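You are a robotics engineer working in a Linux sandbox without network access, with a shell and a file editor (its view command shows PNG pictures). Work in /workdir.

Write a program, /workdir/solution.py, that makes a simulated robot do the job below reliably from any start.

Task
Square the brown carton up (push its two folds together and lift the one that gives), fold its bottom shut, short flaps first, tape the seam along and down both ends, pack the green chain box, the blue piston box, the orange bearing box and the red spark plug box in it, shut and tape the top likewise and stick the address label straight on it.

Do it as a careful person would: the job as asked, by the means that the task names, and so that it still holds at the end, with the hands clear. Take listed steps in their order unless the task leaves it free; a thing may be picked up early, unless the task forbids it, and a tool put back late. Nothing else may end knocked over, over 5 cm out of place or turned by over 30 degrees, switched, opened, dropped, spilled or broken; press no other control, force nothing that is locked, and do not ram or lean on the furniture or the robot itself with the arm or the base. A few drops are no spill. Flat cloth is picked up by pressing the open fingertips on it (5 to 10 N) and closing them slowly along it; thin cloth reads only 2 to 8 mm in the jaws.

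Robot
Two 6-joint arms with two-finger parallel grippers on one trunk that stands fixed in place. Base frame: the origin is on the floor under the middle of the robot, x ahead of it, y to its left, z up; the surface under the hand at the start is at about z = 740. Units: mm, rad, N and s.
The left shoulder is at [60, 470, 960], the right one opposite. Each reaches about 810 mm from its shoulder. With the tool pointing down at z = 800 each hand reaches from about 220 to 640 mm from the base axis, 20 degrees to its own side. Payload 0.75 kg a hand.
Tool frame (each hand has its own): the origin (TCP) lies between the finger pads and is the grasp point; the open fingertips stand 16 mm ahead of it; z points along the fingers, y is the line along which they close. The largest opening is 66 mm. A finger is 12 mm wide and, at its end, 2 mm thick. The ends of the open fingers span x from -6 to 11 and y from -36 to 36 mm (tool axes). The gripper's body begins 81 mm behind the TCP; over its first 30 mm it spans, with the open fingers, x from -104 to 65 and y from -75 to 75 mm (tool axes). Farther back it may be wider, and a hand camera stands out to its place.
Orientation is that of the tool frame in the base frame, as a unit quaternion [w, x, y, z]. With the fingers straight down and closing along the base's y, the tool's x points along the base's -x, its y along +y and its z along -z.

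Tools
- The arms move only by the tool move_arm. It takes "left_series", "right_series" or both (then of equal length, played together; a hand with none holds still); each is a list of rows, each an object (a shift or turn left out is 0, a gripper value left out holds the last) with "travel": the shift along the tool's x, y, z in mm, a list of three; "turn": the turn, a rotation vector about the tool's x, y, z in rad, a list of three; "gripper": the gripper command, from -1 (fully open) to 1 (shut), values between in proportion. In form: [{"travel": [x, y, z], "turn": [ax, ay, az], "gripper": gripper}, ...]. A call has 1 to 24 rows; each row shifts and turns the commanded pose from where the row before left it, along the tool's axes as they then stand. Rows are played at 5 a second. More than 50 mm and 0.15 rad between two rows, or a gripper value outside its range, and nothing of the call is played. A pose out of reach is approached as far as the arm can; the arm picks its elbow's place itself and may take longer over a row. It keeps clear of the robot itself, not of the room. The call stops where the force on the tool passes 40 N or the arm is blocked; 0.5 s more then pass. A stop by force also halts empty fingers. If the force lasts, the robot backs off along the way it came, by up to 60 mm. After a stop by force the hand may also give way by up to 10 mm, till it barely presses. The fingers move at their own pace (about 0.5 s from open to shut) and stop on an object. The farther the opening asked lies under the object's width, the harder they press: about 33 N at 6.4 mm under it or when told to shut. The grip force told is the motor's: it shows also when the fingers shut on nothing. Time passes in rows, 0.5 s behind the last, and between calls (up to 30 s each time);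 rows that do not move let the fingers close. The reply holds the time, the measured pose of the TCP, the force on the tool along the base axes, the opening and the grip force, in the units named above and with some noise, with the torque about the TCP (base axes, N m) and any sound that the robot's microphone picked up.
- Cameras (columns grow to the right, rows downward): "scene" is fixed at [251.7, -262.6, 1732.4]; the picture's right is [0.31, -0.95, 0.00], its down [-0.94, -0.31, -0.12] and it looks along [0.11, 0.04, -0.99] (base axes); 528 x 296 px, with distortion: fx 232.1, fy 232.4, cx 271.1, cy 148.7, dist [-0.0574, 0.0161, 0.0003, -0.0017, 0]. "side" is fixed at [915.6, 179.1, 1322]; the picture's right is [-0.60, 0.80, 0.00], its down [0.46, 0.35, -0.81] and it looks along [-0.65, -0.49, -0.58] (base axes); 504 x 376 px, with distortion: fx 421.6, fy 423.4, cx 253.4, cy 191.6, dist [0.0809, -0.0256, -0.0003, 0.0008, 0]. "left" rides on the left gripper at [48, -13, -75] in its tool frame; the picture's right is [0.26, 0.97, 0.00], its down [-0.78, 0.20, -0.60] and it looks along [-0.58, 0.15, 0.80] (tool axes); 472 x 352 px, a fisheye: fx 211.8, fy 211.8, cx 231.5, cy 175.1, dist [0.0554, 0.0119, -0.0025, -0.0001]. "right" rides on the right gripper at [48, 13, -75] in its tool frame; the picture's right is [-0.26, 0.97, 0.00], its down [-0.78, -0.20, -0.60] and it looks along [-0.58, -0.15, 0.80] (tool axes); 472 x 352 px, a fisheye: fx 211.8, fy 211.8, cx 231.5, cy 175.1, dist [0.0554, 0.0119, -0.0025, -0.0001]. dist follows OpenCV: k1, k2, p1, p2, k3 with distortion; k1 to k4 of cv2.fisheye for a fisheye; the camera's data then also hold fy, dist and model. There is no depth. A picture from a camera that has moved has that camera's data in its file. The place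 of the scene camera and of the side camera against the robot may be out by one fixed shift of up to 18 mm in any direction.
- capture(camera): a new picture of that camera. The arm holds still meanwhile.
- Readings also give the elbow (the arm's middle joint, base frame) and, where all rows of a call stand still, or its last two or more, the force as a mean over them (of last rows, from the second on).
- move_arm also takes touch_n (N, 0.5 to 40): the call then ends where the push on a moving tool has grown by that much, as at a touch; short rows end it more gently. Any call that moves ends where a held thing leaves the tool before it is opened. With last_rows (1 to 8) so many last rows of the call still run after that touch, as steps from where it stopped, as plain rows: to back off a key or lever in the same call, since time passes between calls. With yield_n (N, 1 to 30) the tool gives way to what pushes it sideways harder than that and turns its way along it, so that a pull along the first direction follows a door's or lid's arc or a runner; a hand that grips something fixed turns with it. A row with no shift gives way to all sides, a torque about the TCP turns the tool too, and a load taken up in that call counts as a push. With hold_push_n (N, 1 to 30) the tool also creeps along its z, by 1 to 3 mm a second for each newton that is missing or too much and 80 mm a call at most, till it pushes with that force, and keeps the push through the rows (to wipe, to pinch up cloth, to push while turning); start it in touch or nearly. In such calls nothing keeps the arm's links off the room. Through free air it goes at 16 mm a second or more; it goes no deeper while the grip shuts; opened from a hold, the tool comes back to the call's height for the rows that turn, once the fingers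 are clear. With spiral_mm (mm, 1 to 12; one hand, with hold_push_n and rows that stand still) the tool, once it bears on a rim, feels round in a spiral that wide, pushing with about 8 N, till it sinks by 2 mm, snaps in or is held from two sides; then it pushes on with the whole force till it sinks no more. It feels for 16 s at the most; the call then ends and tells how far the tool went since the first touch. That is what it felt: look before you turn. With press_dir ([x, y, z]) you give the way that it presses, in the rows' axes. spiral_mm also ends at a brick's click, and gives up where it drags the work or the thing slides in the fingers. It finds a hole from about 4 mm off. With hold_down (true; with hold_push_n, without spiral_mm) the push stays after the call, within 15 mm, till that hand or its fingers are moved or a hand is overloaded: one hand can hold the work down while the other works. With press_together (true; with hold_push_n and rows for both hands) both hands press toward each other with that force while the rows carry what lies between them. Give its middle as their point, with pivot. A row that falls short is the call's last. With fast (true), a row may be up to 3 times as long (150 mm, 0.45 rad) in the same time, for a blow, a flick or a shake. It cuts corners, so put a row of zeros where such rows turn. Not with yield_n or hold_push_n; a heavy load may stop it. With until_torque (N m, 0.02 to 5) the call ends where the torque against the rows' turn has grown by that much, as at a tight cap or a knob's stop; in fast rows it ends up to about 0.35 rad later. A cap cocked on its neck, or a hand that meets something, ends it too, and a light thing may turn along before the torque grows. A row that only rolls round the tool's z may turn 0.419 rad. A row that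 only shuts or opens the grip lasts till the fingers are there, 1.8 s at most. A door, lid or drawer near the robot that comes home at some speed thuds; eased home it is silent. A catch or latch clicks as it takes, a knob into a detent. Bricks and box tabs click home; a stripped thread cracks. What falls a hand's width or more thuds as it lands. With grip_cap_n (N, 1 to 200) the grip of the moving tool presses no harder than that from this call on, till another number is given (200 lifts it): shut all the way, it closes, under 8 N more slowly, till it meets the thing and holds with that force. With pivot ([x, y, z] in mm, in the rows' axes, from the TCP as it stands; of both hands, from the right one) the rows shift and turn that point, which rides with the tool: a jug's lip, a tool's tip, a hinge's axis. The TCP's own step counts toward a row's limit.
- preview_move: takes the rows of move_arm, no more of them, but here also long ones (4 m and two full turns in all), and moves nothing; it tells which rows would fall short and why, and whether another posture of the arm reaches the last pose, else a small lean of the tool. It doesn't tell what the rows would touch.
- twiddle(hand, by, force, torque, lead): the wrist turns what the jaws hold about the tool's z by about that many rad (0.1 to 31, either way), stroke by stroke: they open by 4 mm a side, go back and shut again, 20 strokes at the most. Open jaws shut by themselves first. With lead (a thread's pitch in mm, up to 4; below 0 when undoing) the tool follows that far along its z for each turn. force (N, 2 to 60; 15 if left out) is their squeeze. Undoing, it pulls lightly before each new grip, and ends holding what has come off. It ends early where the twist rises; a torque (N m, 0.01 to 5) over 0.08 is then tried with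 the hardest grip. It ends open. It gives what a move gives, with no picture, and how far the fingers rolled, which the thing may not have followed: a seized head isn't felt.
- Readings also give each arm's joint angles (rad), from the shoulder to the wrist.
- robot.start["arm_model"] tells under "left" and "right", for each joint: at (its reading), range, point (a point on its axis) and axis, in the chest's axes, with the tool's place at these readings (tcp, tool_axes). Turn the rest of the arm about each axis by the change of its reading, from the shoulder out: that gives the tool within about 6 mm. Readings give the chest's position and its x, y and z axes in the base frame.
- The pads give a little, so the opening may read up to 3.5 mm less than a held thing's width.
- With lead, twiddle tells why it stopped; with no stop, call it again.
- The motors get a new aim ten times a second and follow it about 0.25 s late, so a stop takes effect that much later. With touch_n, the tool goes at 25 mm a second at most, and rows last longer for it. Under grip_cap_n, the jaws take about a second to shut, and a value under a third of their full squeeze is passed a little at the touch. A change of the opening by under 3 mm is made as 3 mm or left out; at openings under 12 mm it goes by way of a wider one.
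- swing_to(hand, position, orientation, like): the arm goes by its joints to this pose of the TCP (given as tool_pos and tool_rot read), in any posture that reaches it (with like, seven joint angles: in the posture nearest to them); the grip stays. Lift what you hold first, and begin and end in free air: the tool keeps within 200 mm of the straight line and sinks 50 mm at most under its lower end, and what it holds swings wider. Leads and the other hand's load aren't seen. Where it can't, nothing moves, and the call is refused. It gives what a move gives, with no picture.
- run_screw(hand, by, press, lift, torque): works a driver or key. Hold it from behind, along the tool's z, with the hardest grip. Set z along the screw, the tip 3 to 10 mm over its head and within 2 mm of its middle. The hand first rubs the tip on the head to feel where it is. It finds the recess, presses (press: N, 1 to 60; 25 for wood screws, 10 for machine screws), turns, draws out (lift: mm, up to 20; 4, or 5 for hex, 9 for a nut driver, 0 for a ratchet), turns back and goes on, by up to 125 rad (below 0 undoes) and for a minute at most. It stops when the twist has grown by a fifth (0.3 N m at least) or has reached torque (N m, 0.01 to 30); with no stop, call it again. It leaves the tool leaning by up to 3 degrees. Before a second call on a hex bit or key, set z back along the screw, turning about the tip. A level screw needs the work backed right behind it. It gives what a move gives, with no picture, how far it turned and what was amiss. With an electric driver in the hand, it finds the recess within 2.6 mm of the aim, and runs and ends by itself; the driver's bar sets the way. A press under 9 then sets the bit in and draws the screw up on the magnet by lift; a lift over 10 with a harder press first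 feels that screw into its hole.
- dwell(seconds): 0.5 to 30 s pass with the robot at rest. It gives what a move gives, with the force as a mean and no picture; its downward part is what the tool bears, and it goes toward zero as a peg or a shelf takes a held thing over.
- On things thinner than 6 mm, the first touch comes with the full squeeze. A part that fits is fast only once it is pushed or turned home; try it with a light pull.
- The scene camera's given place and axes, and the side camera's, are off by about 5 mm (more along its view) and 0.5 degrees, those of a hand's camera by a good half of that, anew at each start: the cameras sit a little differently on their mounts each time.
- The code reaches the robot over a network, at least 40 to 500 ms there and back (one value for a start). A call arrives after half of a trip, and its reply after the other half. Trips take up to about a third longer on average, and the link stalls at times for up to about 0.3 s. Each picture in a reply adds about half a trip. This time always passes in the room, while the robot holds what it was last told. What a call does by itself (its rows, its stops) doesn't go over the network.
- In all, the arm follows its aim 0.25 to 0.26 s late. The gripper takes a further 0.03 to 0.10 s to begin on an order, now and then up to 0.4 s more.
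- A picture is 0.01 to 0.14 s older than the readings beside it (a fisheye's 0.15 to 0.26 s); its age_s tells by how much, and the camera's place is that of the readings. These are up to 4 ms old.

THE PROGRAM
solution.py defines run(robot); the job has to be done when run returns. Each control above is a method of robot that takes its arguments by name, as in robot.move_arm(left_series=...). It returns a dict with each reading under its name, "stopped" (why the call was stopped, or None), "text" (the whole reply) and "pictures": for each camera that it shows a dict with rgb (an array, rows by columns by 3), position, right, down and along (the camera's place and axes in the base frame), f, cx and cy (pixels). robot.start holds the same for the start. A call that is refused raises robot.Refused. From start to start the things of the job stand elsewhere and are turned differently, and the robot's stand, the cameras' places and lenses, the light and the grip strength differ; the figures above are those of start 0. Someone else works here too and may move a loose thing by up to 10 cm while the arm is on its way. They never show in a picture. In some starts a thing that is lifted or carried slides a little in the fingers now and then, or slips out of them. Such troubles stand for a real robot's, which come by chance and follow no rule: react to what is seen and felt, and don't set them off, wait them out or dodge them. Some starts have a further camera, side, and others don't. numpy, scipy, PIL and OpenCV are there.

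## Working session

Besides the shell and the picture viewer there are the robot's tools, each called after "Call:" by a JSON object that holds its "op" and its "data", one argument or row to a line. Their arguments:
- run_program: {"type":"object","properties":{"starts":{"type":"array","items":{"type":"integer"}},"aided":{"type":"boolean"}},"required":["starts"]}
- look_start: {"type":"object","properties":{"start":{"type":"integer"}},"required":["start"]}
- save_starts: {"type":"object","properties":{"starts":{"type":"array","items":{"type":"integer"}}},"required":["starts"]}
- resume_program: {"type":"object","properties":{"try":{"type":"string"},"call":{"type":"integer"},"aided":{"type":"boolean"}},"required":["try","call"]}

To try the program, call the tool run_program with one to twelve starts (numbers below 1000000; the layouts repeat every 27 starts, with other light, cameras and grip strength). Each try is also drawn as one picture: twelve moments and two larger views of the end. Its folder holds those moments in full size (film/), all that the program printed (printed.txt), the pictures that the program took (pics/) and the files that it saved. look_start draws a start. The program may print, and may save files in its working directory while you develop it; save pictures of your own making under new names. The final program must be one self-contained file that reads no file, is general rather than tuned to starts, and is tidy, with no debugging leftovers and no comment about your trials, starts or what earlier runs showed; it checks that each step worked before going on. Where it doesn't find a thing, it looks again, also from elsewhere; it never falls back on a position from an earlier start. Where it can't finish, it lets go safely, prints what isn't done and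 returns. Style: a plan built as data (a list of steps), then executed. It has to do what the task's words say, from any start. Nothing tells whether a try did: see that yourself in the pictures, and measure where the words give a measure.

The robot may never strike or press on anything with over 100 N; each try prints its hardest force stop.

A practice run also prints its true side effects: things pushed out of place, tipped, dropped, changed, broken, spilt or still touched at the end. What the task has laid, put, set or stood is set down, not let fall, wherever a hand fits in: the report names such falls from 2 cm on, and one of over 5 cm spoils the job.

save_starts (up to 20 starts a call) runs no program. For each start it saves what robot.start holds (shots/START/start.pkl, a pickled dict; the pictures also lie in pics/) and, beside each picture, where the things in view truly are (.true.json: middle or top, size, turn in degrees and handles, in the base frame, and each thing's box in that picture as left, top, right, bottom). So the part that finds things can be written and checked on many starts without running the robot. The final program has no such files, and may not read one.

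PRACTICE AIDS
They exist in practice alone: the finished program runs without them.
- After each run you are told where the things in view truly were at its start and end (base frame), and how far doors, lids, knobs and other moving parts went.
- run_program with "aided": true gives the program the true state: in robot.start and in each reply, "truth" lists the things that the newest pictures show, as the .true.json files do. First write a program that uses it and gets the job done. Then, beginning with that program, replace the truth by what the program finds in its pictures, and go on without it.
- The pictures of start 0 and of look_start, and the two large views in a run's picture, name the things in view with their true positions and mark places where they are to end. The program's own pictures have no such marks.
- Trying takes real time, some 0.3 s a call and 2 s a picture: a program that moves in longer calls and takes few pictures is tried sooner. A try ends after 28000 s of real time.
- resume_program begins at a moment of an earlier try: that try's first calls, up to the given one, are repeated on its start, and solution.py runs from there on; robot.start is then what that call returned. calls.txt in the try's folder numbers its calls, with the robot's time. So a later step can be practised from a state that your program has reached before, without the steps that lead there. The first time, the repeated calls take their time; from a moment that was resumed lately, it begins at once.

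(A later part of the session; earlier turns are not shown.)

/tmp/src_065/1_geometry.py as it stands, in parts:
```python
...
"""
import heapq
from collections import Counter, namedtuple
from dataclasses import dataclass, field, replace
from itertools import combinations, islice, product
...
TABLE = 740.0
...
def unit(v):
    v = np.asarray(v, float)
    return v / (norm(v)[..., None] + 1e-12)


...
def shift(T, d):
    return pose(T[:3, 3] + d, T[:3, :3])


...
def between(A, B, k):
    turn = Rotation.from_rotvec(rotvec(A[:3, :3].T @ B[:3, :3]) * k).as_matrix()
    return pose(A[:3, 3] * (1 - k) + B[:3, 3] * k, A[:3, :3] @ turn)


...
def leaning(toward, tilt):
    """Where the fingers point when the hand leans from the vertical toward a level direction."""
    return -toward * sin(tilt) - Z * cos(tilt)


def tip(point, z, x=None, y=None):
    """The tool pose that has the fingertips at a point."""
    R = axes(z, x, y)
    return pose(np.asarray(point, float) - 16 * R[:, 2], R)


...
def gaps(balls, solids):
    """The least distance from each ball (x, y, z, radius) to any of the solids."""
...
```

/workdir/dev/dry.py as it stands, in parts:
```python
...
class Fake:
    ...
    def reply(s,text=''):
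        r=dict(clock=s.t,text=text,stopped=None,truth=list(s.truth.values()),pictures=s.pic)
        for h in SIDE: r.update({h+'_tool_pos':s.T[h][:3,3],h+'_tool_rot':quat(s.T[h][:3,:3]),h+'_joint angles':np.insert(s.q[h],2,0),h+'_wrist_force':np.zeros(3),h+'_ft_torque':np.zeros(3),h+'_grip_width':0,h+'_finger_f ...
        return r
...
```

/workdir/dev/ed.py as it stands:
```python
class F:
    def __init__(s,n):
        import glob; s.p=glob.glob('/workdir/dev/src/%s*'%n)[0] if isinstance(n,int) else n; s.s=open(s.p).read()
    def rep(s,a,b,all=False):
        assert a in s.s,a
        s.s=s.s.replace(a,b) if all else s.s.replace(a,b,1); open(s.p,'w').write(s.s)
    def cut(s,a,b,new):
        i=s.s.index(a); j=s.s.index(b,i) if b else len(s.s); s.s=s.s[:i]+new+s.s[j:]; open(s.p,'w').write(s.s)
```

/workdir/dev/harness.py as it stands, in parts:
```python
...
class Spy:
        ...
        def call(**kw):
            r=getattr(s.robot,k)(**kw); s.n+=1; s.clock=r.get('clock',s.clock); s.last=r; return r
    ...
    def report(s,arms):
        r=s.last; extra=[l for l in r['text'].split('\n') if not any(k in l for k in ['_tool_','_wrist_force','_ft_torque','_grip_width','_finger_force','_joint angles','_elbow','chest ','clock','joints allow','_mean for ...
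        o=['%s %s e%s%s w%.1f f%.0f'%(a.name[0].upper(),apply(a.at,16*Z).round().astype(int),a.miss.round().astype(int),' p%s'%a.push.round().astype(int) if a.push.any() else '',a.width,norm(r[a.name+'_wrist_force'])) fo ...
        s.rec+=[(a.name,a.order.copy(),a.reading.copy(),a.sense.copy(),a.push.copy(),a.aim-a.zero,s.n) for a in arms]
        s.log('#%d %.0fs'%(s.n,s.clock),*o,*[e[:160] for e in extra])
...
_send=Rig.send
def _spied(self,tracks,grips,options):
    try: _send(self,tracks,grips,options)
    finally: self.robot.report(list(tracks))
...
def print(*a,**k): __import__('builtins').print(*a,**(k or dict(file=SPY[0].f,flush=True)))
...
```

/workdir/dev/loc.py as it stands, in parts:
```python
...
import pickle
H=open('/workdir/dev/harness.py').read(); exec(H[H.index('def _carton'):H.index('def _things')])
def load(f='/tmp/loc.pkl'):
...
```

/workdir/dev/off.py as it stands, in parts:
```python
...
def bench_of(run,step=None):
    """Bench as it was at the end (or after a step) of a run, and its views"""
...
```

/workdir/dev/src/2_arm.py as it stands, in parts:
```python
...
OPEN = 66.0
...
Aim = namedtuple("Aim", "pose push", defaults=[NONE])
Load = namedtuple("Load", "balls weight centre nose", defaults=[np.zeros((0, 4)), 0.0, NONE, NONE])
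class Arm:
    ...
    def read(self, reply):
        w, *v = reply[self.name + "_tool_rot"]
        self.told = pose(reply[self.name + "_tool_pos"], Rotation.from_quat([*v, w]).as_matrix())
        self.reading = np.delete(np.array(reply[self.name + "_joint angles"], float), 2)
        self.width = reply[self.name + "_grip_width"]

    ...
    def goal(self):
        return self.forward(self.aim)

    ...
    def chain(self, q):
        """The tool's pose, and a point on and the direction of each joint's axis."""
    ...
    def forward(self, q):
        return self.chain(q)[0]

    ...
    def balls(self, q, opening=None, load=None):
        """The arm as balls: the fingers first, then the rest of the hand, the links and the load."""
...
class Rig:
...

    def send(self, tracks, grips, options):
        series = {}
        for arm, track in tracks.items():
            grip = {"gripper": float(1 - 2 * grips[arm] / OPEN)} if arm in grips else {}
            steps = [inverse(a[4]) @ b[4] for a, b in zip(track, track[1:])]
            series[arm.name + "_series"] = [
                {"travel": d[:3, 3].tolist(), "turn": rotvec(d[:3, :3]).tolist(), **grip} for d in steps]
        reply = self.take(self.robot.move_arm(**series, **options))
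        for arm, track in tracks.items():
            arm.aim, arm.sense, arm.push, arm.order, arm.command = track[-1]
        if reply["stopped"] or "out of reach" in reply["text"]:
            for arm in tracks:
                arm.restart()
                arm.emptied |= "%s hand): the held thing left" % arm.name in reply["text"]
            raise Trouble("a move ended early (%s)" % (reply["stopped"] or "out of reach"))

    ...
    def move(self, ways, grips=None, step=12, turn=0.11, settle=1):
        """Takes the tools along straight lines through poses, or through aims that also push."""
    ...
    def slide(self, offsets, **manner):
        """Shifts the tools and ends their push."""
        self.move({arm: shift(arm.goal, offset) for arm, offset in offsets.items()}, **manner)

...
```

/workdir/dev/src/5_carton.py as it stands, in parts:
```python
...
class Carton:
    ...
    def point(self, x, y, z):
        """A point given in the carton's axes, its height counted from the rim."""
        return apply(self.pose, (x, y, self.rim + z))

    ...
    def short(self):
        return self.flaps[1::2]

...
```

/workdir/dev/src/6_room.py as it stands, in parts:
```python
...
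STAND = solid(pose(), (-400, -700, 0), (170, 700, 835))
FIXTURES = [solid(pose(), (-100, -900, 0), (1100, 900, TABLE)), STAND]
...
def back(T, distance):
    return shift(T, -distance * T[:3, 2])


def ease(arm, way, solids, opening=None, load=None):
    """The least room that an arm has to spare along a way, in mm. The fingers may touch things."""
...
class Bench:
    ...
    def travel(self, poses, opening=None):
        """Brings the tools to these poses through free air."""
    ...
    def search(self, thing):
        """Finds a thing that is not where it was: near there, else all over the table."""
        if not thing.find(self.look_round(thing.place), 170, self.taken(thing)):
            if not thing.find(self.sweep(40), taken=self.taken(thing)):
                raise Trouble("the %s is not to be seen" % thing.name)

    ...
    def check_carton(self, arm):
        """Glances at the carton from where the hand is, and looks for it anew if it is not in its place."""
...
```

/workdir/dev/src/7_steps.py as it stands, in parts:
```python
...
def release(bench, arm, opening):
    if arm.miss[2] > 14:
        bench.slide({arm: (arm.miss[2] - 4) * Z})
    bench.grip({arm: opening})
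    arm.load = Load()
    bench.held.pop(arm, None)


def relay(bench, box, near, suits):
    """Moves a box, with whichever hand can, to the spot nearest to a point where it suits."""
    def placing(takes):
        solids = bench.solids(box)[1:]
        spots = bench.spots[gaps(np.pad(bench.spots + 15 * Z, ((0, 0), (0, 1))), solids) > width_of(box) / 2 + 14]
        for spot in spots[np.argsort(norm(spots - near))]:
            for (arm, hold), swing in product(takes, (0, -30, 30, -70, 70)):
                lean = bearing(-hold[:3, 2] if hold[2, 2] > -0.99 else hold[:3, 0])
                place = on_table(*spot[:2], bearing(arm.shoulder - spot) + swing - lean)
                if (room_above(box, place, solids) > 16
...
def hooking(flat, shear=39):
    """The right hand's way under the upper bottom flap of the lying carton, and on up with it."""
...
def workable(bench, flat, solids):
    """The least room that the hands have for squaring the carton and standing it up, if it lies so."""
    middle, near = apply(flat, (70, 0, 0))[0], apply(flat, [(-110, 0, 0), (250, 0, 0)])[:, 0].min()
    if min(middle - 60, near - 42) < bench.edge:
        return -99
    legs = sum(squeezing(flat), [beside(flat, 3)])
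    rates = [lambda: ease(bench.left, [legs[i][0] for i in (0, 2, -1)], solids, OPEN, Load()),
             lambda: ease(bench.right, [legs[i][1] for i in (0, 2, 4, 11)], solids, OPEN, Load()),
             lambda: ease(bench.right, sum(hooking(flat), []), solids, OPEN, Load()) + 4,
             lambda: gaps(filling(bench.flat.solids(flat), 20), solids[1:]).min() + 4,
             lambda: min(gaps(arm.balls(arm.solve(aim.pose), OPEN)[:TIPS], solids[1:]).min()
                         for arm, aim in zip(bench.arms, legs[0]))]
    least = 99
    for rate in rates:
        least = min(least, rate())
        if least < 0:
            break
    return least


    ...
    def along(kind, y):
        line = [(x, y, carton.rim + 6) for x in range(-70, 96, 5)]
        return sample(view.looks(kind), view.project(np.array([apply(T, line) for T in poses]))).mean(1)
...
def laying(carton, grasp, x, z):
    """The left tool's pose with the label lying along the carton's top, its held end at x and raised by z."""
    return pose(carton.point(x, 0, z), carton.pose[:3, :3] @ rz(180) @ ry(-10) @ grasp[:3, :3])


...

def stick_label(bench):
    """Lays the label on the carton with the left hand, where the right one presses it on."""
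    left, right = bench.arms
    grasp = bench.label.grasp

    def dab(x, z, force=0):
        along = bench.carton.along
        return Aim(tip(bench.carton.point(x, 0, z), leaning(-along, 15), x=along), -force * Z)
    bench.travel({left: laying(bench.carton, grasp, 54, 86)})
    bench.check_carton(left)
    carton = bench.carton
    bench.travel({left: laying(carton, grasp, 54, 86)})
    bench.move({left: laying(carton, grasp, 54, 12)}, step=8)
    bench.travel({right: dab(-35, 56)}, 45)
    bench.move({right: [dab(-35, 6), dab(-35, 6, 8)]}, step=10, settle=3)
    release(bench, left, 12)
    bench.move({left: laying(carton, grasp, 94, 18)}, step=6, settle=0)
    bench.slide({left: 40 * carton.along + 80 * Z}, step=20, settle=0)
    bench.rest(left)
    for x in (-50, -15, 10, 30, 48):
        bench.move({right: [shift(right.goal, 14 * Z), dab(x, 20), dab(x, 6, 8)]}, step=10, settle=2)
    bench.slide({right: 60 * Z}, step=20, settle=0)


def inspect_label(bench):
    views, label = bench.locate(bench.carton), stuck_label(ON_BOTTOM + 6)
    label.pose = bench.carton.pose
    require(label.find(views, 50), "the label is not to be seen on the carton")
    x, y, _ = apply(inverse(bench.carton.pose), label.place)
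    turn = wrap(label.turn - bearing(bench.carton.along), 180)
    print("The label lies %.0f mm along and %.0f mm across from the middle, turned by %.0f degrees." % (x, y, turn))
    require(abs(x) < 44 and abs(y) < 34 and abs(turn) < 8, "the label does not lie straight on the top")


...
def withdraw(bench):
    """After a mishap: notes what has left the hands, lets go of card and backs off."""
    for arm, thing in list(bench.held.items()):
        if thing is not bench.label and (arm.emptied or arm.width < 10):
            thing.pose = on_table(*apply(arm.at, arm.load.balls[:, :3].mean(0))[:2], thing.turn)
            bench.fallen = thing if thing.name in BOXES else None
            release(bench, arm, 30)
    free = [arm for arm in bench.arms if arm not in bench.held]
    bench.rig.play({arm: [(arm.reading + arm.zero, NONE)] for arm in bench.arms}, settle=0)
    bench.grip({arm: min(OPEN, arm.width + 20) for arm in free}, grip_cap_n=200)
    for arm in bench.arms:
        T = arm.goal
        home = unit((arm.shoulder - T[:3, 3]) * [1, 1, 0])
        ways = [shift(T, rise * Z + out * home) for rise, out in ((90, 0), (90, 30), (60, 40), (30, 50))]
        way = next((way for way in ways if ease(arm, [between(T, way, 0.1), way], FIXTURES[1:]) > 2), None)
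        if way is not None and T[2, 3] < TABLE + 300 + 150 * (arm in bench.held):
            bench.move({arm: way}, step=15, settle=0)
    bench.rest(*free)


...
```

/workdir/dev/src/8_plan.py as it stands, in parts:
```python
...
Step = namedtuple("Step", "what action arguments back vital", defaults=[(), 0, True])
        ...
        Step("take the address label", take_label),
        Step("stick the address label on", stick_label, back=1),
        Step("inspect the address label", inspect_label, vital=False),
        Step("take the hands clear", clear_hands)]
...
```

```bash
cd /workdir && cat > /tmp/a6.py <<'EOF'
from off import *
for run,n,name in (('086_start132',65,'right'),('086_start134',365,'left')):
    b=bench_of(run)
    p=[p for p in b.d['pics'] if p['n']==n][0]
    arm=getattr(b,name); q=p['q'][name]
    for qq in (q,q+arm.zero):
        T=arm.forward(qq); B=arm.balls(qq,66,Load()); g=gaps(B,[STAND]); i=g.argmin()
        print(run,T[:3,3],T[:3,:3].T.round(2).tolist(),g.min().round(1),i,B[i],'ease',ease(arm,T,FIXTURES,66,Load()), 'wrist',back(T,200)[:3,3],'elbow',arm.chain(qq)[1][2])
EOF
dev/py /tmp/a6.py; grep -l "robot's body" runs/*/log.txt | head -20; grep -h "robot's body" runs/0[0-7]*/log.txt | cut -c1-200 | head
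```

```text
086_start132 [ 243.  -192.4  849.5] [[0.02, -1.0, -0.05], [-0.75, 0.02, -0.67], [0.67, 0.05, -0.74]] 12.9 7 [ 186.7 -209.6  849.     9. ] ease 2.8506699483068694 wrist [ 110.  -202.6  998.4] elbow [  79.2 -367.1 1247.5]
086_start132 [ 246.1 -197.5  846.8] [[0.05, -1.0, 0.0], [-0.76, -0.04, -0.64], [0.64, 0.03, -0.77]] 14.8 6 [ 189.3 -195.1  848.8    9. ] ease 4.779059094563568 wrist [ 117.6 -202.8  999.9] elbow [  81.9 -368.1 1247.6]
086_start134 [248.8 114.6 761.2] [[0.13, -0.94, -0.31], [-0.99, -0.13, -0.02], [-0.02, 0.31, -0.95]] 9.8 29 [191.3  62.  843.1  13. ] ease -0.22475796428034656 wrist [252.5  53.4 951.5] elbow [ 159.4  254.8 1153.4]
086_start134 [247.4 123.3 765.3] [[0.17, -0.92, -0.34], [-0.98, -0.18, 0.0], [-0.06, 0.34, -0.94]] 14.8 29 [195.1  65.2 847.   13. ] ease 4.818206214302386 wrist [259.9  56.2 953.3] elbow [ 162.9  257.  1154. ]
runs/016_start19/log.txt
runs/050_start13/log.txt
runs/051_start19/log.txt
runs/086_start132/log.txt
runs/086_start134/log.txt
#30 54s/17 move R tip [ 282 -189  847] e[-1  0  1] F[2 2 4] w66.0 right hand out of reach, approached as far as the arm can: row 2 (row 2: the arm would meet the robot's body; short by 4.0 mm and 0.0 
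#66 120s R [ 204 -286  860] e[0 0 0] w66.0 right hand out of reach, approached as far as the arm can: row 6 (row 6: the arm would meet the robot's body; short by 11.0 mm and 0.0 rad)
#44 101s R [ 268 -189  835] e[0 0 0] w66.0 right hand out of reach, approached as far as the arm can: row 5 (row 5: the arm would meet the robot's body; short by 5.0 mm and 0.0 rad)
```

```bash
cd /workdir && head -20 dev/src/1_geometry.py; cat > /tmp/e4.py <<'EOF'
import sys
sys.path.insert(0,'/workdir/dev')
from ed import F
F(2).rep('''    def send(self, tracks, grips, options):
        series = {}
''','''    def send(self, tracks, grips, options, leeway=6):
        """Plays the rows of one call. Once, a row may fall short by the leeway."""
        series = {}
''')
F(2).rep('''        if reply["stopped"] or "out of reach" in reply["text"]:
            for arm in tracks:
''','''        short = re.search(r"row (\\d+): [^;]*; short by ([\\d.]+) mm and ([\\d.]+) rad", reply["text"])
        if short and not reply["stopped"] and float(short[2]) + 150 * float(short[3]) < leeway:
            rest = {arm: track[int(short[1]):] for arm, track in tracks.items()}
            for arm in tracks:
                arm.lost = True
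            if len(rest[arm]) > 1:
                self.send(rest, grips, options, 0)
        elif reply["stopped"] or "out of reach" in reply["text"]:
            for arm in tracks:
''')
F(7).rep('''             lambda: ease(bench.right, sum(hooking(flat), []), solids, OPEN, Load()) + 4,
''','''             lambda: ease(bench.right, hooking(flat)[0], FIXTURES, OPEN, Load()) - 4,
             lambda: ease(bench.right, sum(hooking(flat), []), solids, OPEN, Load()) + 4,
''')
s=open('/workdir/dev/src/7_steps.py').read()
a=s.index('def stick_label('); b=s.index('def inspect_label(')
s=s[:a]+'''def dab(carton, x, z, force=0):
    """The right hand's fingertips over the label."""
    return Aim(tip(carton.point(x, 0, z), leaning(-carton.along, 15), x=carton.along), -force * Z)


def lay_label(bench):
    """Lays the label on the carton with the left hand, and lets go once the right one holds it down."""
    left, right = bench.arms
    grasp = bench.label.grasp
    bench.travel({left: laying(bench.carton, grasp, 54, 86)})
    bench.check_carton(left)
    carton = bench.carton
    bench.travel({left: laying(carton, grasp, 54, 86)})
    bench.move({left: laying(carton, grasp, 54, 12)}, step=8)
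    bench.travel({right: dab(carton, -35, 56)}, 45)
    bench.move({right: [dab(carton, -35, 6), dab(carton, -35, 6, 8)]}, step=10, settle=3)
    release(bench, left, 12)


def press_label(bench):
    """Draws the left hand off the label's end, and presses the label on all along."""
    (left, right), carton = bench.arms, bench.carton
    if bench.retry:
        bench.travel({right: dab(carton, -35, 56)}, 45)
    else:
        bench.move({left: laying(carton, bench.label.grasp, 94, 18)}, step=6, settle=0)
        retreat(bench, left, [out * carton.along + rise * Z for out, rise in ((40, 80), (0, 80), (0, 40))])
        bench.rest(left)
    for x in (-50, -15, 10, 30, 48):
        bench.move({right: [shift(right.goal, 14 * Z), dab(carton, x, 20), dab(carton, x, 6, 8)]}, step=10, settle=2)
    bench.slide({right: 60 * Z}, step=20, settle=0)


'''+s[b:]
open('/workdir/dev/src/7_steps.py','w').write(s)
F(7).rep('''        T = arm.goal
        home = unit((arm.shoulder - T[:3, 3]) * [1, 1, 0])
        ways = [shift(T, rise * Z + out * home) for rise, out in ((90, 0), (90, 30), (60, 40), (30, 50))]
        way = next((way for way in ways if ease(arm, [between(T, way, 0.1), way], FIXTURES[1:]) > 2), None)
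        if way is not None and T[2, 3] < TABLE + 300 + 150 * (arm in bench.held):
            bench.move({arm: way}, step=15, settle=0)
''','''        home = unit((arm.shoulder - arm.goal[:3, 3]) * [1, 1, 0])
        if arm.goal[2, 3] < TABLE + 300 + 150 * (arm in bench.held):
            retreat(bench, arm, [rise * Z + out * home for rise, out in ((90, 0), (90, 30), (60, 40), (30, 50))])
''')
F(7).rep('''def relay(bench, box, near, suits):
''','''def retreat(bench, arm, offsets):
    """Shifts a tool by the first of these offsets that the arm can follow, if there is one."""
    for offset in offsets:
        if ease(arm, [shift(arm.goal, k * offset) for k in (0.1, 0.4, 0.7, 1)], FIXTURES[1:]) > 2:
            return bench.slide({arm: offset}, step=17, settle=0)


def relay(bench, box, near, suits):
''')
F(8).rep('''        Step("stick the address label on", stick_label, back=1),
''','''        Step("lay the address label on", lay_label, back=1),
        Step("press the address label on", press_label, vital=False),
''')
F(1).rep('import heapq\n','import heapq\nimport re\n')
EOF
python /tmp/e4.py; dev/build; cat dev/harness.py | head -150
```

```text
"""Makes up a flat carton, packs four boxes in it, tapes it shut and labels it.

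Units are mm and N. Angles are in degrees, except joint angles, which are in rad.
A pose is a 4 x 4 matrix in the base frame; a solid is a (pose, half sizes) pair.
"""
import heapq
from collections import Counter, namedtuple
from dataclasses import dataclass, field, replace
from itertools import combinations, islice, product

import cv2
import numpy as np
from scipy.optimize import least_squares
from scipy.spatial.transform import Rotation

X, Y, Z = np.eye(3)
NONE = np.zeros(3)
TABLE = 740.0


2485 solution.py


# ================= development harness =================
import pickle, time, traceback, os, glob, copy
np.set_printoptions(suppress=True,linewidth=200)
class Spy:
    def __init__(s, robot):
        s.robot=robot; s.start=robot.start; s.Refused=robot.Refused; s.n=0; s.pics=[]; s.truth={}; s.fresh={}; s.clock=robot.start.get('clock',0)
        s.f=open('log.txt','w'); s.t0=time.time(); s.rig=None; s.rec=[]; s.see(robot.start); s.last=robot.start; s.step=''
    def see(s,r):
        t=r.get('truth')
        if t:
            t=t['things'] if isinstance(t,dict) else t
            s.fresh={x['name']:x for x in t}; s.truth.update(s.fresh)
    def log(s,*a): print(*[np.round(x,1) if isinstance(x,(np.ndarray,float)) else x for x in a],file=s.f,flush=True)
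    def capture(s,camera):
        r=s.robot.capture(camera=camera); s.n+=1; s.see(r)
        s.pics.append(dict(cam=camera,name='#%d'%s.n,pic=r['pictures'][camera],q={a.name:a.reading.copy() for a in s.rig.arms},w={a.name:a.width for a in s.rig.arms},truth=dict(s.fresh),n=s.n,step=s.step))
        return r
    def __getattr__(s,k):
        def call(**kw):
            r=getattr(s.robot,k)(**kw); s.n+=1; s.clock=r.get('clock',s.clock); s.last=r; return r
        return call
    def report(s,arms):
        r=s.last; extra=[l for l in r['text'].split('\n') if not any(k in l for k in ['_tool_','_wrist_force','_ft_torque','_grip_width','_finger_force','_joint angles','_elbow','chest ','clock','joints allow','_mean force','stops so far'])]
        o=['%s %s e%s%s w%.1f f%.0f'%(a.name[0].upper(),apply(a.at,16*Z).round().astype(int),a.miss.round().astype(int),' p%s'%a.push.round().astype(int) if a.push.any() else '',a.width,norm(r[a.name+'_wrist_force'])) for a in arms]
        s.rec+=[(a.name,a.order.copy(),a.reading.copy(),a.sense.copy(),a.push.copy(),a.aim-a.zero,s.n) for a in arms]
        s.log('#%d %.0fs'%(s.n,s.clock),*o,*[e[:160] for e in extra])
    def state(s,cam=None):
        if cam: s.capture(cam)
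        t=s.truth; ab=lambda k:''.join(w[0] for w in k.split()[2:] if w!='flap').upper()
        o=['%s:%d'%(ab(k),v['now']) for k,v in sorted(s.fresh.items()) if 'now' in v]
        for k in ('brown carton','brown carton inside','red tape gun'):
            if k in s.fresh and (k!='red tape gun' or 'gun' in s.step or 'tape' in s.step): o.append('| %s %s y%s t%s'%(k.split()[-1],[int(x) for x in t[k].get('centre',t[k].get('top'))],t[k].get('yaw'),t[k].get('tilt')))
        for k in list(BOXES)+['address label']:
            if k in s.fresh and k in s.step: o.append('| %s %s y%s t%s'%(k.split()[0],[int(x) for x in t[k]['centre']],t[k].get('yaw'),t[k].get('tilt')))
        s.log('   T#%d pic%d'%(s.n,len(s.pics)-1),*o)
    def dump(s,**kw): pickle.dump(dict(pics=s.pics,rec=s.rec,**kw),open('dump.pkl','wb'))
_send=Rig.send
def _spied(self,tracks,grips,options):
    try: _send(self,tracks,grips,options)
    finally: self.robot.report(list(tracks))
Rig.send=_spied
_anchor=Rig.anchor
def _anchored(self,arm):
    was=np.round(apart(arm.at,arm.goal),3).tolist(); _anchor(self,arm); self.robot.report([arm]); self.robot.log('   anchor',arm.name,str(was),'->',str(np.round(apart(arm.at,arm.goal),3).tolist()))
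Rig.anchor=_anchored
TRUE={'tape gun':('red tape gun',0),'flat carton':('brown carton',0),'address label':('address label',90)}
SPY=[]
_find=Thing.find
def _found(self,views,reach=None,taken=()):
    ok=_find(self,views,reach,taken); s=SPY[0]; k,dy=TRUE.get(self.name,(self.name,0)); t=s.truth.get(k)
    e='' if not(ok and t) else 'err %s %.1f'%((self.place[:2]-t['centre'][:2]).round(1),wrap(self.turn-t['yaw']-dy,self.period or 360))
    if reach or not ok: s.log('   find',self.name,ok,'%.2f'%self.score,'' if not ok else '%s %.0f'%(self.place[:2].round(),self.turn),e)
    return ok
Thing.find=_found
_likeliest=likeliest
def likeliest(views,cartons):
    t0=time.process_time(); fit=_likeliest(views,cartons); c=fit.carton; s=SPY[0]; e=''
    s.located.append((len(s.pics),len(views),[dict(vars(x)) for x in cartons],0,0))
    try:
        t=true_carton(s.truth,c); e='err %s %.1f sh%.0f fl%s'%((c.pose[:2,3]-t.pose[:2,3]).round(),wrap(bearing(c.along)-bearing(t.along),180),c.shear-t.shear,np.subtract(c.flaps,t.flaps).round().astype(int))
    except Exception: pass
    s.log('   locate %s y%.0f shear %.0f flaps %s k%.3f %.1fs'%(c.pose[:2,3].round(),bearing(c.along),c.shear,np.round(c.flaps).astype(int),fit.clarity,time.process_time()-t0),e)
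    return fit

def roller_truth(spy,bench):
    spy.capture('scene'); g=spy.fresh.get('red tape gun'); w=spy.truth['brown carton']
    if not g: return spy.log('   gun unseen')
    arm=bench.right; G=arm.at@inverse(GUN_HANGING); c=np.array(g['centre']); h=np.array(g['handles'][0])
    def res(v):
        R=G[:3,:3]@Rotation.from_rotvec(v).as_matrix()
        return np.r_[h-c-R@[-93.5,-18,0],1.5*(np.degrees(np.arccos(abs(R[2,2])))-g['tilt']),v*12]
    v=least_squares(res,np.zeros(3)).x; R=G[:3,:3]@Rotation.from_rotvec(v).as_matrix()
    C=bench.carton; yaw=bearing(C.along); yaw+=wrap(w['yaw']-yaw,180); F=on_table(*w['centre'][:2],yaw)
    F=F@pose((0,72*np.sign(apply(inverse(F),C.pose[:3,3])[1]),C.rim))
    f=lambda p:apply(inverse(F),p).round().astype(int)
    spy.log('      roller true',f(c+R@[141.5,-50.5,0]),'model',apply(inverse(C.pose@pose(C.rim*Z)),apply(arm.at,arm.load.nose)).round().astype(int),'aim',apply(inverse(C.pose@pose(C.rim*Z)),apply(arm.goal,arm.load.nose)).round().astype(int),'twist',np.degrees(v).round().astype(int),'carton',apply(inverse(C.pose),F[:3,3])[:2].round().astype(int),round(yaw-bearing(C.along)))
_move=Rig.move
def _traced(self,ways,*a,**k):
    _move(self,ways,*a,**k); spy=SPY[0]
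    if TRACE and spy.step.startswith('tape') and self.right in ways and spy.truth: roller_truth(spy,spy.bench)
Rig.move=_traced
def tape_cover(views, carton):
    sides = np.arange(-40, 41, 2); out=[]
    for course,seeing in (([(-104, z) for z in range(0, -64, -4)],views[:1]), ([(x, 6) for x in range(-98, 99, 7)],views), ([(104, z) for z in range(0, -64, -4)],views[1:])):
        grid = np.array([[carton.point(x, y, z) for y in range(-16,17,2)] for x, z in course])
        c=np.max([sample(v.looks("orange"), v.project(grid)).mean(1) for v in seeing], 0)
        out.append(''.join(str(min(9,int(10*k))) for k in c))
    print('   cover',out[0][::-1],out[1],out[2])
def _enc(b,v):
    if isinstance(v,Arm): return ('@arm',v.name)
    if isinstance(v,Thing): return ('@thing',v.name)
    if isinstance(v,Carton): return ('@carton',dict(vars(v)))
    if isinstance(v,Load): return ('@load',tuple(v))
    if isinstance(v,dict): return ('@dict',[(_enc(b,k),_enc(b,x)) for k,x in v.items()])
    if isinstance(v,list): return [_enc(b,x) for x in v]
    return v
def _carton(d):
    d=dict(d)
    if 'short' in d: d['flaps']=(d.pop('long'),d.pop('short'))*2
    return Carton(**d)
def true_carton(tr,g):
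    w=tr['brown carton']; now=lambda k,d=None:tr.get('brown carton '+k,{}).get('now',d)
    shear=now('left wall',now('right wall')); shear=180-now('back wall',180-g.shear) if shear is None else shear
    if abs(g.pose[2,2])<0.5: return lying(on_table(*w['centre'][:2],w['yaw']),shear)
    up=w['centre'][2]<820; end=' top flap' if up else ' bottom flap'
    F=on_table(*w['centre'][:2],w['yaw'])
    if up: C=Carton(F@pose(-SHORT/2*heading(180-shear)),180-shear,ON_BOTTOM); names=['back','right','front','left']
    else: C=Carton(F@pose(SHORT/2*heading(shear)),shear,ON_FLAPS); names=['front','right','back','left']
    if C.along@g.along<0: C=replace(C,pose=C.pose@pose(R=rz(180))); names=names[2:]+names[:2]
    return replace(C,flaps=tuple(now(n+end,a) for n,a in zip(names,g.flaps)))
def _things(b): return {t.name:t for t in (b.gun,b.label,b.flat,b.leaflet,*b.boxes.values())}
def _dec(b,v):
    if isinstance(v,list): return [_dec(b,x) for x in v]
    if isinstance(v,tuple) and v and isinstance(v[0],str):
        if v[0]=='@arm': return getattr(b,v[1])
        if v[0]=='@thing': return _things(b)[v[1]]
        if v[0]=='@carton': return _carton(v[1])
        if v[0]=='@load': return Load(*v[1])
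        if v[0]=='@dict': return {_dec(b,k):_dec(b,x) for k,x in v[1]}
    return v
def snapshot(b):
    return dict(arms={a.name:{k:_enc(b,v) for k,v in vars(a).items()} for a in b.arms},things={k:t.pose for k,t in _things(b).items()},
        bench={k:_enc(b,v) for k,v in vars(b).items() if k not in ('rig','arms','left','right','move','slide','grip','gun','label','flat','leaflet','boxes') and not callable(v)})
def restore(b,d):
    for a in b.arms: vars(a).update({k:_dec(b,v) for k,v in d['arms'][a.name].items()})
    for k,t in _things(b).items(): t.pose=d['things'][k]
    vars(b).update({k:_dec(b,v) for k,v in d['bench'].items()})
    if b.gun_place is None and b.gun in b.held.values(): b.gun_place=b.gun.pose
def key_of(r): return np.r_[r['clock'],r['left_joint angles'],r['right_joint angles']]
class Stop(Exception): pass
def print(*a,**k): __import__('builtins').print(*a,**(k or dict(file=SPY[0].f,flush=True)))
FORCE=None; STOP=None; AGAIN=False; TRACE=False
def run(robot):
    spy=Spy(robot); SPY[:]=[spy]; spy.located=[]; first=0; snap=None; snaps=[]
    if robot.start['clock']>1:
        key=key_of(robot.start); c=[]
        for f in glob.glob('/workdir/runs/*/keys.pkl'):
            c+=[(np.abs((k-key)*np.r_[0.02,np.ones(14)]).max(),f,i) for i,k in enumerate(pickle.load(open(f,'rb')))]
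        d,f,i=min(c); all_=pickle.load(open(f.replace('keys','snaps'),'rb')); snap=all_['snaps'][i]
        if FORCE: all_=pickle.load(open('/workdir/runs/%s/snaps.pkl'%FORCE[0],'rb')); snap=[s for s in all_['snaps'] if FORCE[1] in s['done']][-1]
        spy.start=all_['start']
        spy.n=snap['n']; first=[s.what for s in PLAN].index(snap['done'])+1; spy.truth={**snap['truth'],**spy.truth}; spy.log('resumed',f,snap['done'],'%.4f'%d)
    start={k:v for k,v in spy.start.items()}
    bench=Bench(spy); spy.rig=bench.rig; spy.bench=bench
    if snap:
        restore(bench,snap['state'])
        if bench.held.get(bench.right) is bench.gun:
            held=inverse(GUN_HANGING); bench.right.load=Load(filling(bench.gun.solids(held)), 3.5, apply(held, (20, -5, 29)), apply(held, ROLLER))
```

```bash
cd /workdir && sed -n '150,200p' dev/harness.py; cat > /tmp/e5.py <<'EOF'
import sys
sys.path.insert(0,'/workdir/dev')
from ed import F
F(2).rep('''            rest = {arm: track[int(short[1]):] for arm, track in tracks.items()}
            for arm in tracks:
                arm.lost = True
            if len(rest[arm]) > 1:
                self.send(rest, grips, options, 0)
''','''            for arm in tracks:
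                arm.lost = True
            rest = {arm: track[int(short[1]):] for arm, track in tracks.items() if len(track) > int(short[1]) + 1}
            if rest:
                self.send(rest, grips, options, 0)
''')
h=open('/workdir/dev/harness.py').read()
h=h.replace('''def _spied(self,tracks,grips,options):
    try: _send(self,tracks,grips,options)''','''def _spied(self,tracks,grips,options,leeway=6):
    if not leeway: self.robot.report(list(tracks))
    try: _send(self,tracks,grips,options,leeway)''')
open('/workdir/dev/harness.py','w').write(h)
EOF
python /tmp/e5.py; dev/build "STOP='stand it'"
```

```text
            held=inverse(GUN_HANGING); bench.right.load=Load(filling(bench.gun.solids(held)), 3.5, apply(held, (20, -5, 29)), apply(held, ROLLER))
    def keep():
        pickle.dump(dict(start=start,snaps=snaps),open('snaps.pkl','wb')); pickle.dump([s['key'] for s in snaps],open('keys.pkl','wb'))
    def wrapped(step):
        def action(bench,*a):
            spy.step=step.what; spy.log('==',step.what,'(%.0f min)'%((time.time()-spy.t0)/60))
            try: step.action(bench,*a)
            except Exception as e:
                spy.log('!! TROUBLE',repr(e),[x.name+':'+x.line[:50] for x in traceback.extract_tb(e.__traceback__)][1:-1][:4]); spy.state('scene')
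                if 'side' in start['pictures']: spy.capture('side')
                spy.bad=snapshot(bench)
                if not AGAIN or not isinstance(e,(Trouble,spy.Refused)): spy.log(traceback.format_exc()[-300:] if not isinstance(e,Trouble) else ''); raise Stop()
                raise
            spy.state('scene'); spy.dwell(seconds=0.5); snaps.append(dict(done=step.what,n=spy.n,key=key_of(spy.last),state=snapshot(bench),truth=dict(spy.truth))); keep()
            spy.log('   -> resume at',spy.n)
            if STOP and STOP in step.what: raise Stop()
        return step._replace(action=action)
    spy.bad=None
    try: execute(bench,[wrapped(s) for s in PLAN[first:]])
    except Stop: pass
    except Exception: spy.log(traceback.format_exc()[-600:])
    spy.dump(start=start,located=spy.located,state=spy.bad or snapshot(bench))
2487 solution.py
```

Call:
{"op": "resume_program", "data": {
  "try": "086_start132",
  "call": 61,
  "aided": true
}}

```text
start 132: the program ran to its end; ended at 178 s after 17 calls; force stops 0; side effects: none; picture: runs/089_start132/film.png
truly, at the start (base frame, mm): brown carton middle [352.0, -146.0, 742.0], turned -78.0 degrees; green chain box middle [399.0, 67.0, 751.0], turned 143.0 degrees; brown carton inside top [308.0, -155.0, 813.0], turned -78.0 degrees; blue piston box middle [547.0, -77.0, 761.0], turned -26.0 degrees; orange bearing box middle [309.0, 189.0, 750.0], turned -138.0 degrees; red spark plug box middle [251.0, 56.0, 752.0], turned 164.0 degrees; address label middle [529.0, 187.0, 815.0], turned -90.0 degrees; brown carton left wall middle [345.0, -116.0, 748.0], turned to 2.0 degrees (shut 90.0, open 0.0); brown carton left bottom flap middle [265.0, -133.0, 748.0], turned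 to 0.0 degrees (shut 90.0, open 0.0); brown carton front bottom flap middle [267.0, -164.0, 742.0], turned to 0.0 degrees (shut 90.0, open 0.0); brown carton left top flap middle [426.0, -100.0, 748.0], turned to 0.0 degrees (shut 90.0, open 0.0); brown carton front top flap middle [436.0, -128.0, 742.0], turned to 0.0 degrees (shut 90.0, open 0.0); brown carton back wall middle [380.0, -283.0, 751.0], turned to 178.0 degrees (shut 90.0, open 0.0); brown carton back bottom flap middle [296.0, -300.0, 751.0], turned to 0.0 degrees (shut 90.0, open 0.0); label feeder middle [555.0, 187.0, 777.0], turned -90.0 degrees; brown carton back top flap middle [465.0, -265.0, 751.0], turned to 0.0 degrees (shut 90.0, open 0.0)
truly, at the end (base frame, mm): brown carton middle [314.0, -158.0, 861.0], turned -89.0 degrees; green chain box middle [401.0, 138.0, 751.0], turned 107.0 degrees; brown carton inside top [385.0, -157.0, 906.0], turned -89.0 degrees; blue piston box middle [547.0, -77.0, 761.0], turned -26.0 degrees; orange bearing box middle [309.0, 189.0, 750.0], turned -138.0 degrees; red spark plug box middle [251.0, 56.0, 752.0], turned 164.0 degrees; address label middle [529.0, 187.0, 815.0], turned -90.0 degrees; brown carton front bottom flap middle [314.0, -158.0, 948.0], turned to 0.7 degrees (shut 90.0, open 0.0); brown carton left bottom flap middle [362.0, -109.0, 944.0], turned to 0.0 degrees (shut 90.0, open 0.0); brown carton right bottom flap middle [362.0, -312.0, 944.0], turned to -1.4 degrees (shut 90.0, open 0.0); brown carton back bottom flap middle [412.0, -261.0, 948.0], turned to -0.5 degrees (shut 90.0, open 0.0); brown carton left wall middle [362.0, -109.0, 861.0], turned to 41.5 degrees (shut 90.0, open 0.0); brown carton right wall middle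 [363.0, -311.0, 861.0], turned to 41.5 degrees (shut 90.0, open 0.0); brown carton back wall middle [412.0, -261.0, 861.0], turned to 138.5 degrees (shut 90.0, open 0.0); brown carton left top flap middle [363.0, -108.0, 779.0], turned to -1.4 degrees (shut 90.0, open 0.0); brown carton front top flap middle [314.0, -158.0, 775.0], turned to 1.4 degrees (shut 90.0, open 0.0)
truly, parts that move: brown carton left wall turns from 90 (shut) to 0 (open) degrees: 2 at the start, 2 to 93.5 on the way, 41.5 at the end; brown carton left bottom flap turns from 90 (shut) to 0 (open) degrees: 0 at the start, 0 to 0 on the way, 0 at the end; brown carton front bottom flap turns from 90 (shut) to 0 (open) degrees: 0 at the start, 0 to 0.7 on the way, 0.7 at the end; brown carton left top flap turns from 90 (shut) to 0 (open) degrees: 0 at the start, -1.4 to 0 on the way, -1.4 at the end; brown carton front top flap turns from 90 (shut) to 0 (open) degrees: 0 at the start, 0 to 2.8 on the way, 1.4 at the end; brown carton back wall turns from 90 (shut) to 0 (open) degrees: 178 at the start, 86.5 to 178 on the way, 138.5 at the end; brown carton back bottom flap turns from 90 (shut) to 0 (open) degrees: 0 at the start, -11.5 to 4.9 on the way, -0.5 at the end; brown carton back top flap turns from 90 (shut) to 0 (open) degrees: 0 at the start, -0.5 to 3.4 on the way, 1.2 at the end
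```

Call:
{"op": "resume_program", "data": {
  "try": "086_start104",
  "call": 37,
  "aided": true
}}

```text
start 104: the program ran to its end; ended at 137 s after 29 calls; force stops 0; side effects: none; picture: runs/090_start104/film.png
truly, at the start (base frame, mm): brown carton middle [482.0, -108.0, 742.0], turned -80.0 degrees; green chain box middle [316.0, 71.0, 751.0], turned -82.0 degrees; brown carton inside top [438.0, -116.0, 813.0], turned -80.0 degrees; blue piston box middle [523.0, 81.0, 761.0], turned 95.0 degrees; orange bearing box middle [447.0, 225.0, 750.0], turned -146.0 degrees; red spark plug box middle [367.0, 221.0, 752.0], turned -100.0 degrees; address label middle [600.0, 170.0, 815.0], turned -90.0 degrees; brown carton left bottom flap middle [396.0, -93.0, 748.0], turned to 0.0 degrees (shut 90.0, open 0.0); brown carton front bottom flap middle [397.0, -124.0, 742.0], turned to 0.0 degrees (shut 90.0, open 0.0); brown carton left wall middle [477.0, -79.0, 748.0], turned to 2.0 degrees (shut 90.0, open 0.0); brown carton back bottom flap middle [422.0, -261.0, 751.0], turned to 0.0 degrees (shut 90.0, open 0.0); brown carton back wall middle [507.0, -246.0, 751.0], turned to 178.0 degrees (shut 90.0, open 0.0); brown carton left top flap middle [558.0, -64.0, 748.0], turned to 0.0 degrees (shut 90.0, open 0.0); brown carton front top flap middle [567.0, -93.0, 742.0], turned to 0.0 degrees (shut 90.0, open 0.0); brown carton back top flap middle [592.0, -231.0, 751.0], turned to 0.0 degrees (shut 90.0, open 0.0); label feeder middle [626.0, 170.0, 777.0], turned -90.0 degrees
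truly, at the end (base frame, mm): brown carton middle [315.0, -166.0, 861.0], turned -90.0 degrees; green chain box middle [316.0, 71.0, 751.0], turned -82.0 degrees; brown carton inside top [387.0, -166.0, 906.0], turned -90.0 degrees; blue piston box middle [523.0, 82.0, 761.0], turned 96.0 degrees; orange bearing box middle [447.0, 225.0, 750.0], turned -146.0 degrees; red spark plug box middle [367.0, 221.0, 752.0], turned -100.0 degrees; address label middle [600.0, 170.0, 815.0], turned -90.0 degrees; brown carton left bottom flap middle [370.0, -112.0, 944.0], turned to 0.0 degrees (shut 90.0, open 0.0); brown carton front bottom flap middle [315.0, -166.0, 948.0], turned to 0.2 degrees (shut 90.0, open 0.0); brown carton right bottom flap middle [367.0, -315.0, 944.0], turned to -0.0 degrees (shut 90.0, open 0.0); brown carton back bottom flap middle [422.0, -261.0, 948.0], turned to -0.2 degrees (shut 90.0, open 0.0); brown carton left wall middle [370.0, -112.0, 861.0], turned to 47.3 degrees (shut 90.0, open 0.0); brown carton right wall middle [367.0, -315.0, 861.0], turned to 47.3 degrees (shut 90.0, open 0.0); brown carton back wall middle [422.0, -261.0, 861.0], turned to 132.7 degrees (shut 90.0, open 0.0); brown carton left top flap middle [371.0, -111.0, 779.0], turned to -1.4 degrees (shut 90.0, open 0.0); brown carton front top flap middle [316.0, -166.0, 775.0], turned to 1.2 degrees (shut 90.0, open 0.0)
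truly, parts that move: brown carton left bottom flap turns from 90 (shut) to 0 (open) degrees: 0 at the start, 0 to 0 on the way, 0 at the end; brown carton front bottom flap turns from 90 (shut) to 0 (open) degrees: 0 at the start, 0 to 0.2 on the way, 0.2 at the end; brown carton left wall turns from 90 (shut) to 0 (open) degrees: 2 at the start, 2 to 100 on the way, 47.3 at the end; brown carton back bottom flap turns from 90 (shut) to 0 (open) degrees: 0 at the start, -11.7 to 3 on the way, -0.2 at the end; brown carton back wall turns from 90 (shut) to 0 (open) degrees: 178 at the start, 80 to 178 on the way, 132.7 at the end; brown carton left top flap turns from 90 (shut) to 0 (open) degrees: 0 at the start, -1.4 to 0 on the way, -1.4 at the end; brown carton front top flap turns from 90 (shut) to 0 (open) degrees: 0 at the start, 0 to 3.5 on the way, 1.2 at the end; brown carton back top flap turns from 90 (shut) to 0 (open) degrees: 0 at the start, 0 to 2.3 on the way, 1.4 at the end
```

```bash
cd /workdir; cut -c1-260 runs/089_start132/log.txt; cut -c1-200 runs/090_start104/log.txt
```

```text
resumed /workdir/runs/086_start132/keys.pkl square the carton up 0.0000
== stand it on its top flaps (0 min)
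#62 148s L [ 366  153 1009] e[1 1 0] w65.9 f12 R [ 262 -220  892] e[ 0 -1  0] w65.9 f4
#63 153s L [ 319  332 1026] e[-1  2  2] w65.9 f9 R [ 256 -198  881] e[-1 -1 -1] w65.9 f4
#64 155s R [ 256 -197  835] e[-72  -3 -55] w65.8 f6 right hand out of reach, approached as far as the arm can: row 5 (row 5: the arm would meet the robot's body; short by 3.0 mm and 0.0 rad)
#65 157s R [ 327 -194  893] e[-1  0  3] w65.9 f6
#65 157s R [ 327 -194  893] e[-1  0  3] w65.9 f6
#66 159s R [ 328 -194  895] e[0 0 5] w4.3 f1
#67 161s R [ 351 -192  992] e[-2  0  2] w2.2 f7
#68 164s R [ 418 -261  970] e[2 1 9] w2.2 f15
#69 166s R [ 425 -261  970] e[ 9  1 28] w2.2 f30
#70 167s R [ 415 -263  975] e[-1 -1  9] w2.2 f12
#71 169s R [ 416 -264  976] e[ 0 -2 10] w40.3 f6
#72 170s R [ 416 -264 1038] e[ 0 -1  2] w40.3 f5
#73 174s L [ 302  -90 1061] e[1 0 2] w65.9 f15 R [ 303 -279 1089] e[-1  0  6] w65.9 f8
#74 174s R [ 303 -279 1085] e[-1  1  2] w65.9 f8
   anchor right [6.233, 0.003] -> [2.388, 0.005]
   locate [ 370. -211.] y-90 shear 42 flaps [ 0  0 -5  0] k0.213 1.9s err [ 7. -0.] -1.2 sh0 fl[-1  1 -4  0]
   T#77 pic2 BB:0 BW:138 FB:0 FT:1 LB:0 LT:-1 LW:41 RB:-1 RW:41 | carton [314, -158, 861] y-89.0 t90 | inside [385, -157, 906] y-89.0 tNone
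   -> resume at 78
resumed /workdir/runs/086_start104/keys.pkl bring the flat carton within reach 0.0000
== square the carton up (0 min)
#38 83s L [440  23 774] e[-2  0 -5] w66.1 f17 R [ 550 -332  781] e[1 0 2] w66.1 f12
#39 85s L [441  27 740] e[-1  3  1] p[ 0  0 -4] w65.5 f23 R [ 548 -334  740] e[-1 -2  1] p[ 0  0 -4] w65.5 f15
#40 86s L [448  15 741] e[2 2 2] w65.8 f18 R [ 544 -322  740] e[-1 -2 -3] w66.1 f16
#41 87s L [448  14 740] e[2 2 2] w65.8 f18 R [ 544 -323  742] e[-2 -2 -4] w66.1 f15
#42 88s L [448  14 740] e[2 2 2] w66.1 f17 R [ 544 -322  744] e[-2 -2 -4] w66.1 f14
#43 90s L [448  14 740] e[2 2 2] p[  5 -17  -2] w66.1 f25 R [ 542 -323  744] e[-3 -2 -4] p[-5 17  0] w66.1 f18
#44 94s L [448  14 741] e[2 2 2] p[  3 -11  -2] w66.1 f11 R [ 539 -287  833] e[3 3 7] p[-3 11  0] w66.1 f12
#45 98s L [449  11 743] e[3 0 3] p[ 1 -5 -1] w66.1 f4 R [ 500 -175  879] e[-5 12  3] p[-1  5  0] w66.1 f13
#46 101s L [448  12 743] e[3 1 3] w66.1 f2 R [ 532 -274  877] e[ 1 -1  2] w66.1 f5
#47 102s L [434  49 798] e[ 0 -1 -2] w66.1 f12 R [ 540 -302  923] e[ 0 -1 -2] w66.1 f5
#48 106s L [416 -69 967] e[1 0 1] w66.1 f23 R [ 388 -227  967] e[0 0 0] w66.1 f10
   locate [ 607. -105.] y-73 shear 43 flaps [0 0 0 0] k0.167 2.5s err [2. 8.] 0.7 sh0 fl[0 0 0 0]
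   T#51 pic2 BB:0 BT:0 BW:137 FB:0 FT:0 LB:0 LT:0 LW:42 RB:0 RW:42 | inside [432, -107, 813] y-74.0 tNone
   -> resume at 52
== stand it on its top flaps (1 min)
#53 116s L [ 319  330 1025] e[-1  0  1] w66.1 f10 R [ 396 -224  890] e[ 0  1 -1] w66.1 f5
#54 119s R [ 464 -205  894] e[-1  0 -3] w66.1 f7
#55 120s R [ 466 -204  898] e[1 0 1] w3.5 f2
#56 122s R [ 488 -197  987] e[-1  0 -3] w2.3 f7
#57 126s R [ 423 -256  961] e[0 0 0] w2.3 f7
#58 128s R [ 429 -256  961] e[ 5 -1 19] w2.3 f24
#59 129s R [ 423 -257  962] e[ 0 -2  5] w2.3 f10
#60 130s R [ 424 -258  964] e[ 0 -3  7] w40.3 f9
#61 131s R [ 424 -258 1026] e[ 1 -2 -1] w40.3 f6
#62 135s L [ 305  -89 1062] e[ 1 -1  3] w66.1 f1 R [ 306 -277 1085] e[-2 -1  2] w66.1 f7
   locate [ 371. -213.] y-90 shear 46 flaps [ 0  0 -6 -4] k0.192 1.3s err [3. 2.] -0.3 sh-1 fl[ 0  0 -6 -4]
   T#65 pic5 BB:0 BW:132 FB:0 FT:1 LB:0 LT:-1 LW:47 RB:0 RW:47 | carton [315, -166, 861] y-90.0 t90 | inside [387, -166, 906] y-90.0 tNone
   -> resume at 66
```

```bash
cd /workdir && dev/build AGAIN=True && cat dev/sum && nproc && free -g
```

```text
2487 solution.py
#!/usr/bin/env python
"""sum <run prefix>: one block per try: troubles, covers, last step"""
import glob,sys,re
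for d in sorted(glob.glob('/workdir/runs/%s*'%sys.argv[1]),key=lambda d:int(d.split('start')[1])):
    L=open(d+'/log.txt').read().split('\n'); n=int(d.split('start')[1]); out=[]; step=''; ks=[]; t=''
    for i,l in enumerate(L):
        if l.startswith('=='): step=l[3:]
        m=re.match(r'#(\d+) (\d+)s',l)
        if m: t=m.group(0)
        if l.startswith('!!') or l.startswith('Could not back') or l.startswith('Could not find the carton again') or 'Error' in l: out.append('  %s [%s] %s'%(t,step[:26],re.sub(r"TROUBLE Trouble|\[.*",'',l)[:130]))
        if 'cover' in l: out.append(l)
        if 'thud' in l: out.append('  %s thud [%s]'%(t,step[:26]))
        m=re.search(r' k(0\.\d+) \d',l)
        if m: ks.append(float(m.group(1)))
    print('%s (L%d) end %s %s | k %s'%(d.split('/')[-1],n%27,t,step,sorted(ks)[:3])); print('\n'.join(out))
2
               total        used        free      shared  buff/cache   available
Mem:               3           0           3           0           0           3
Swap:              0           0           0
```

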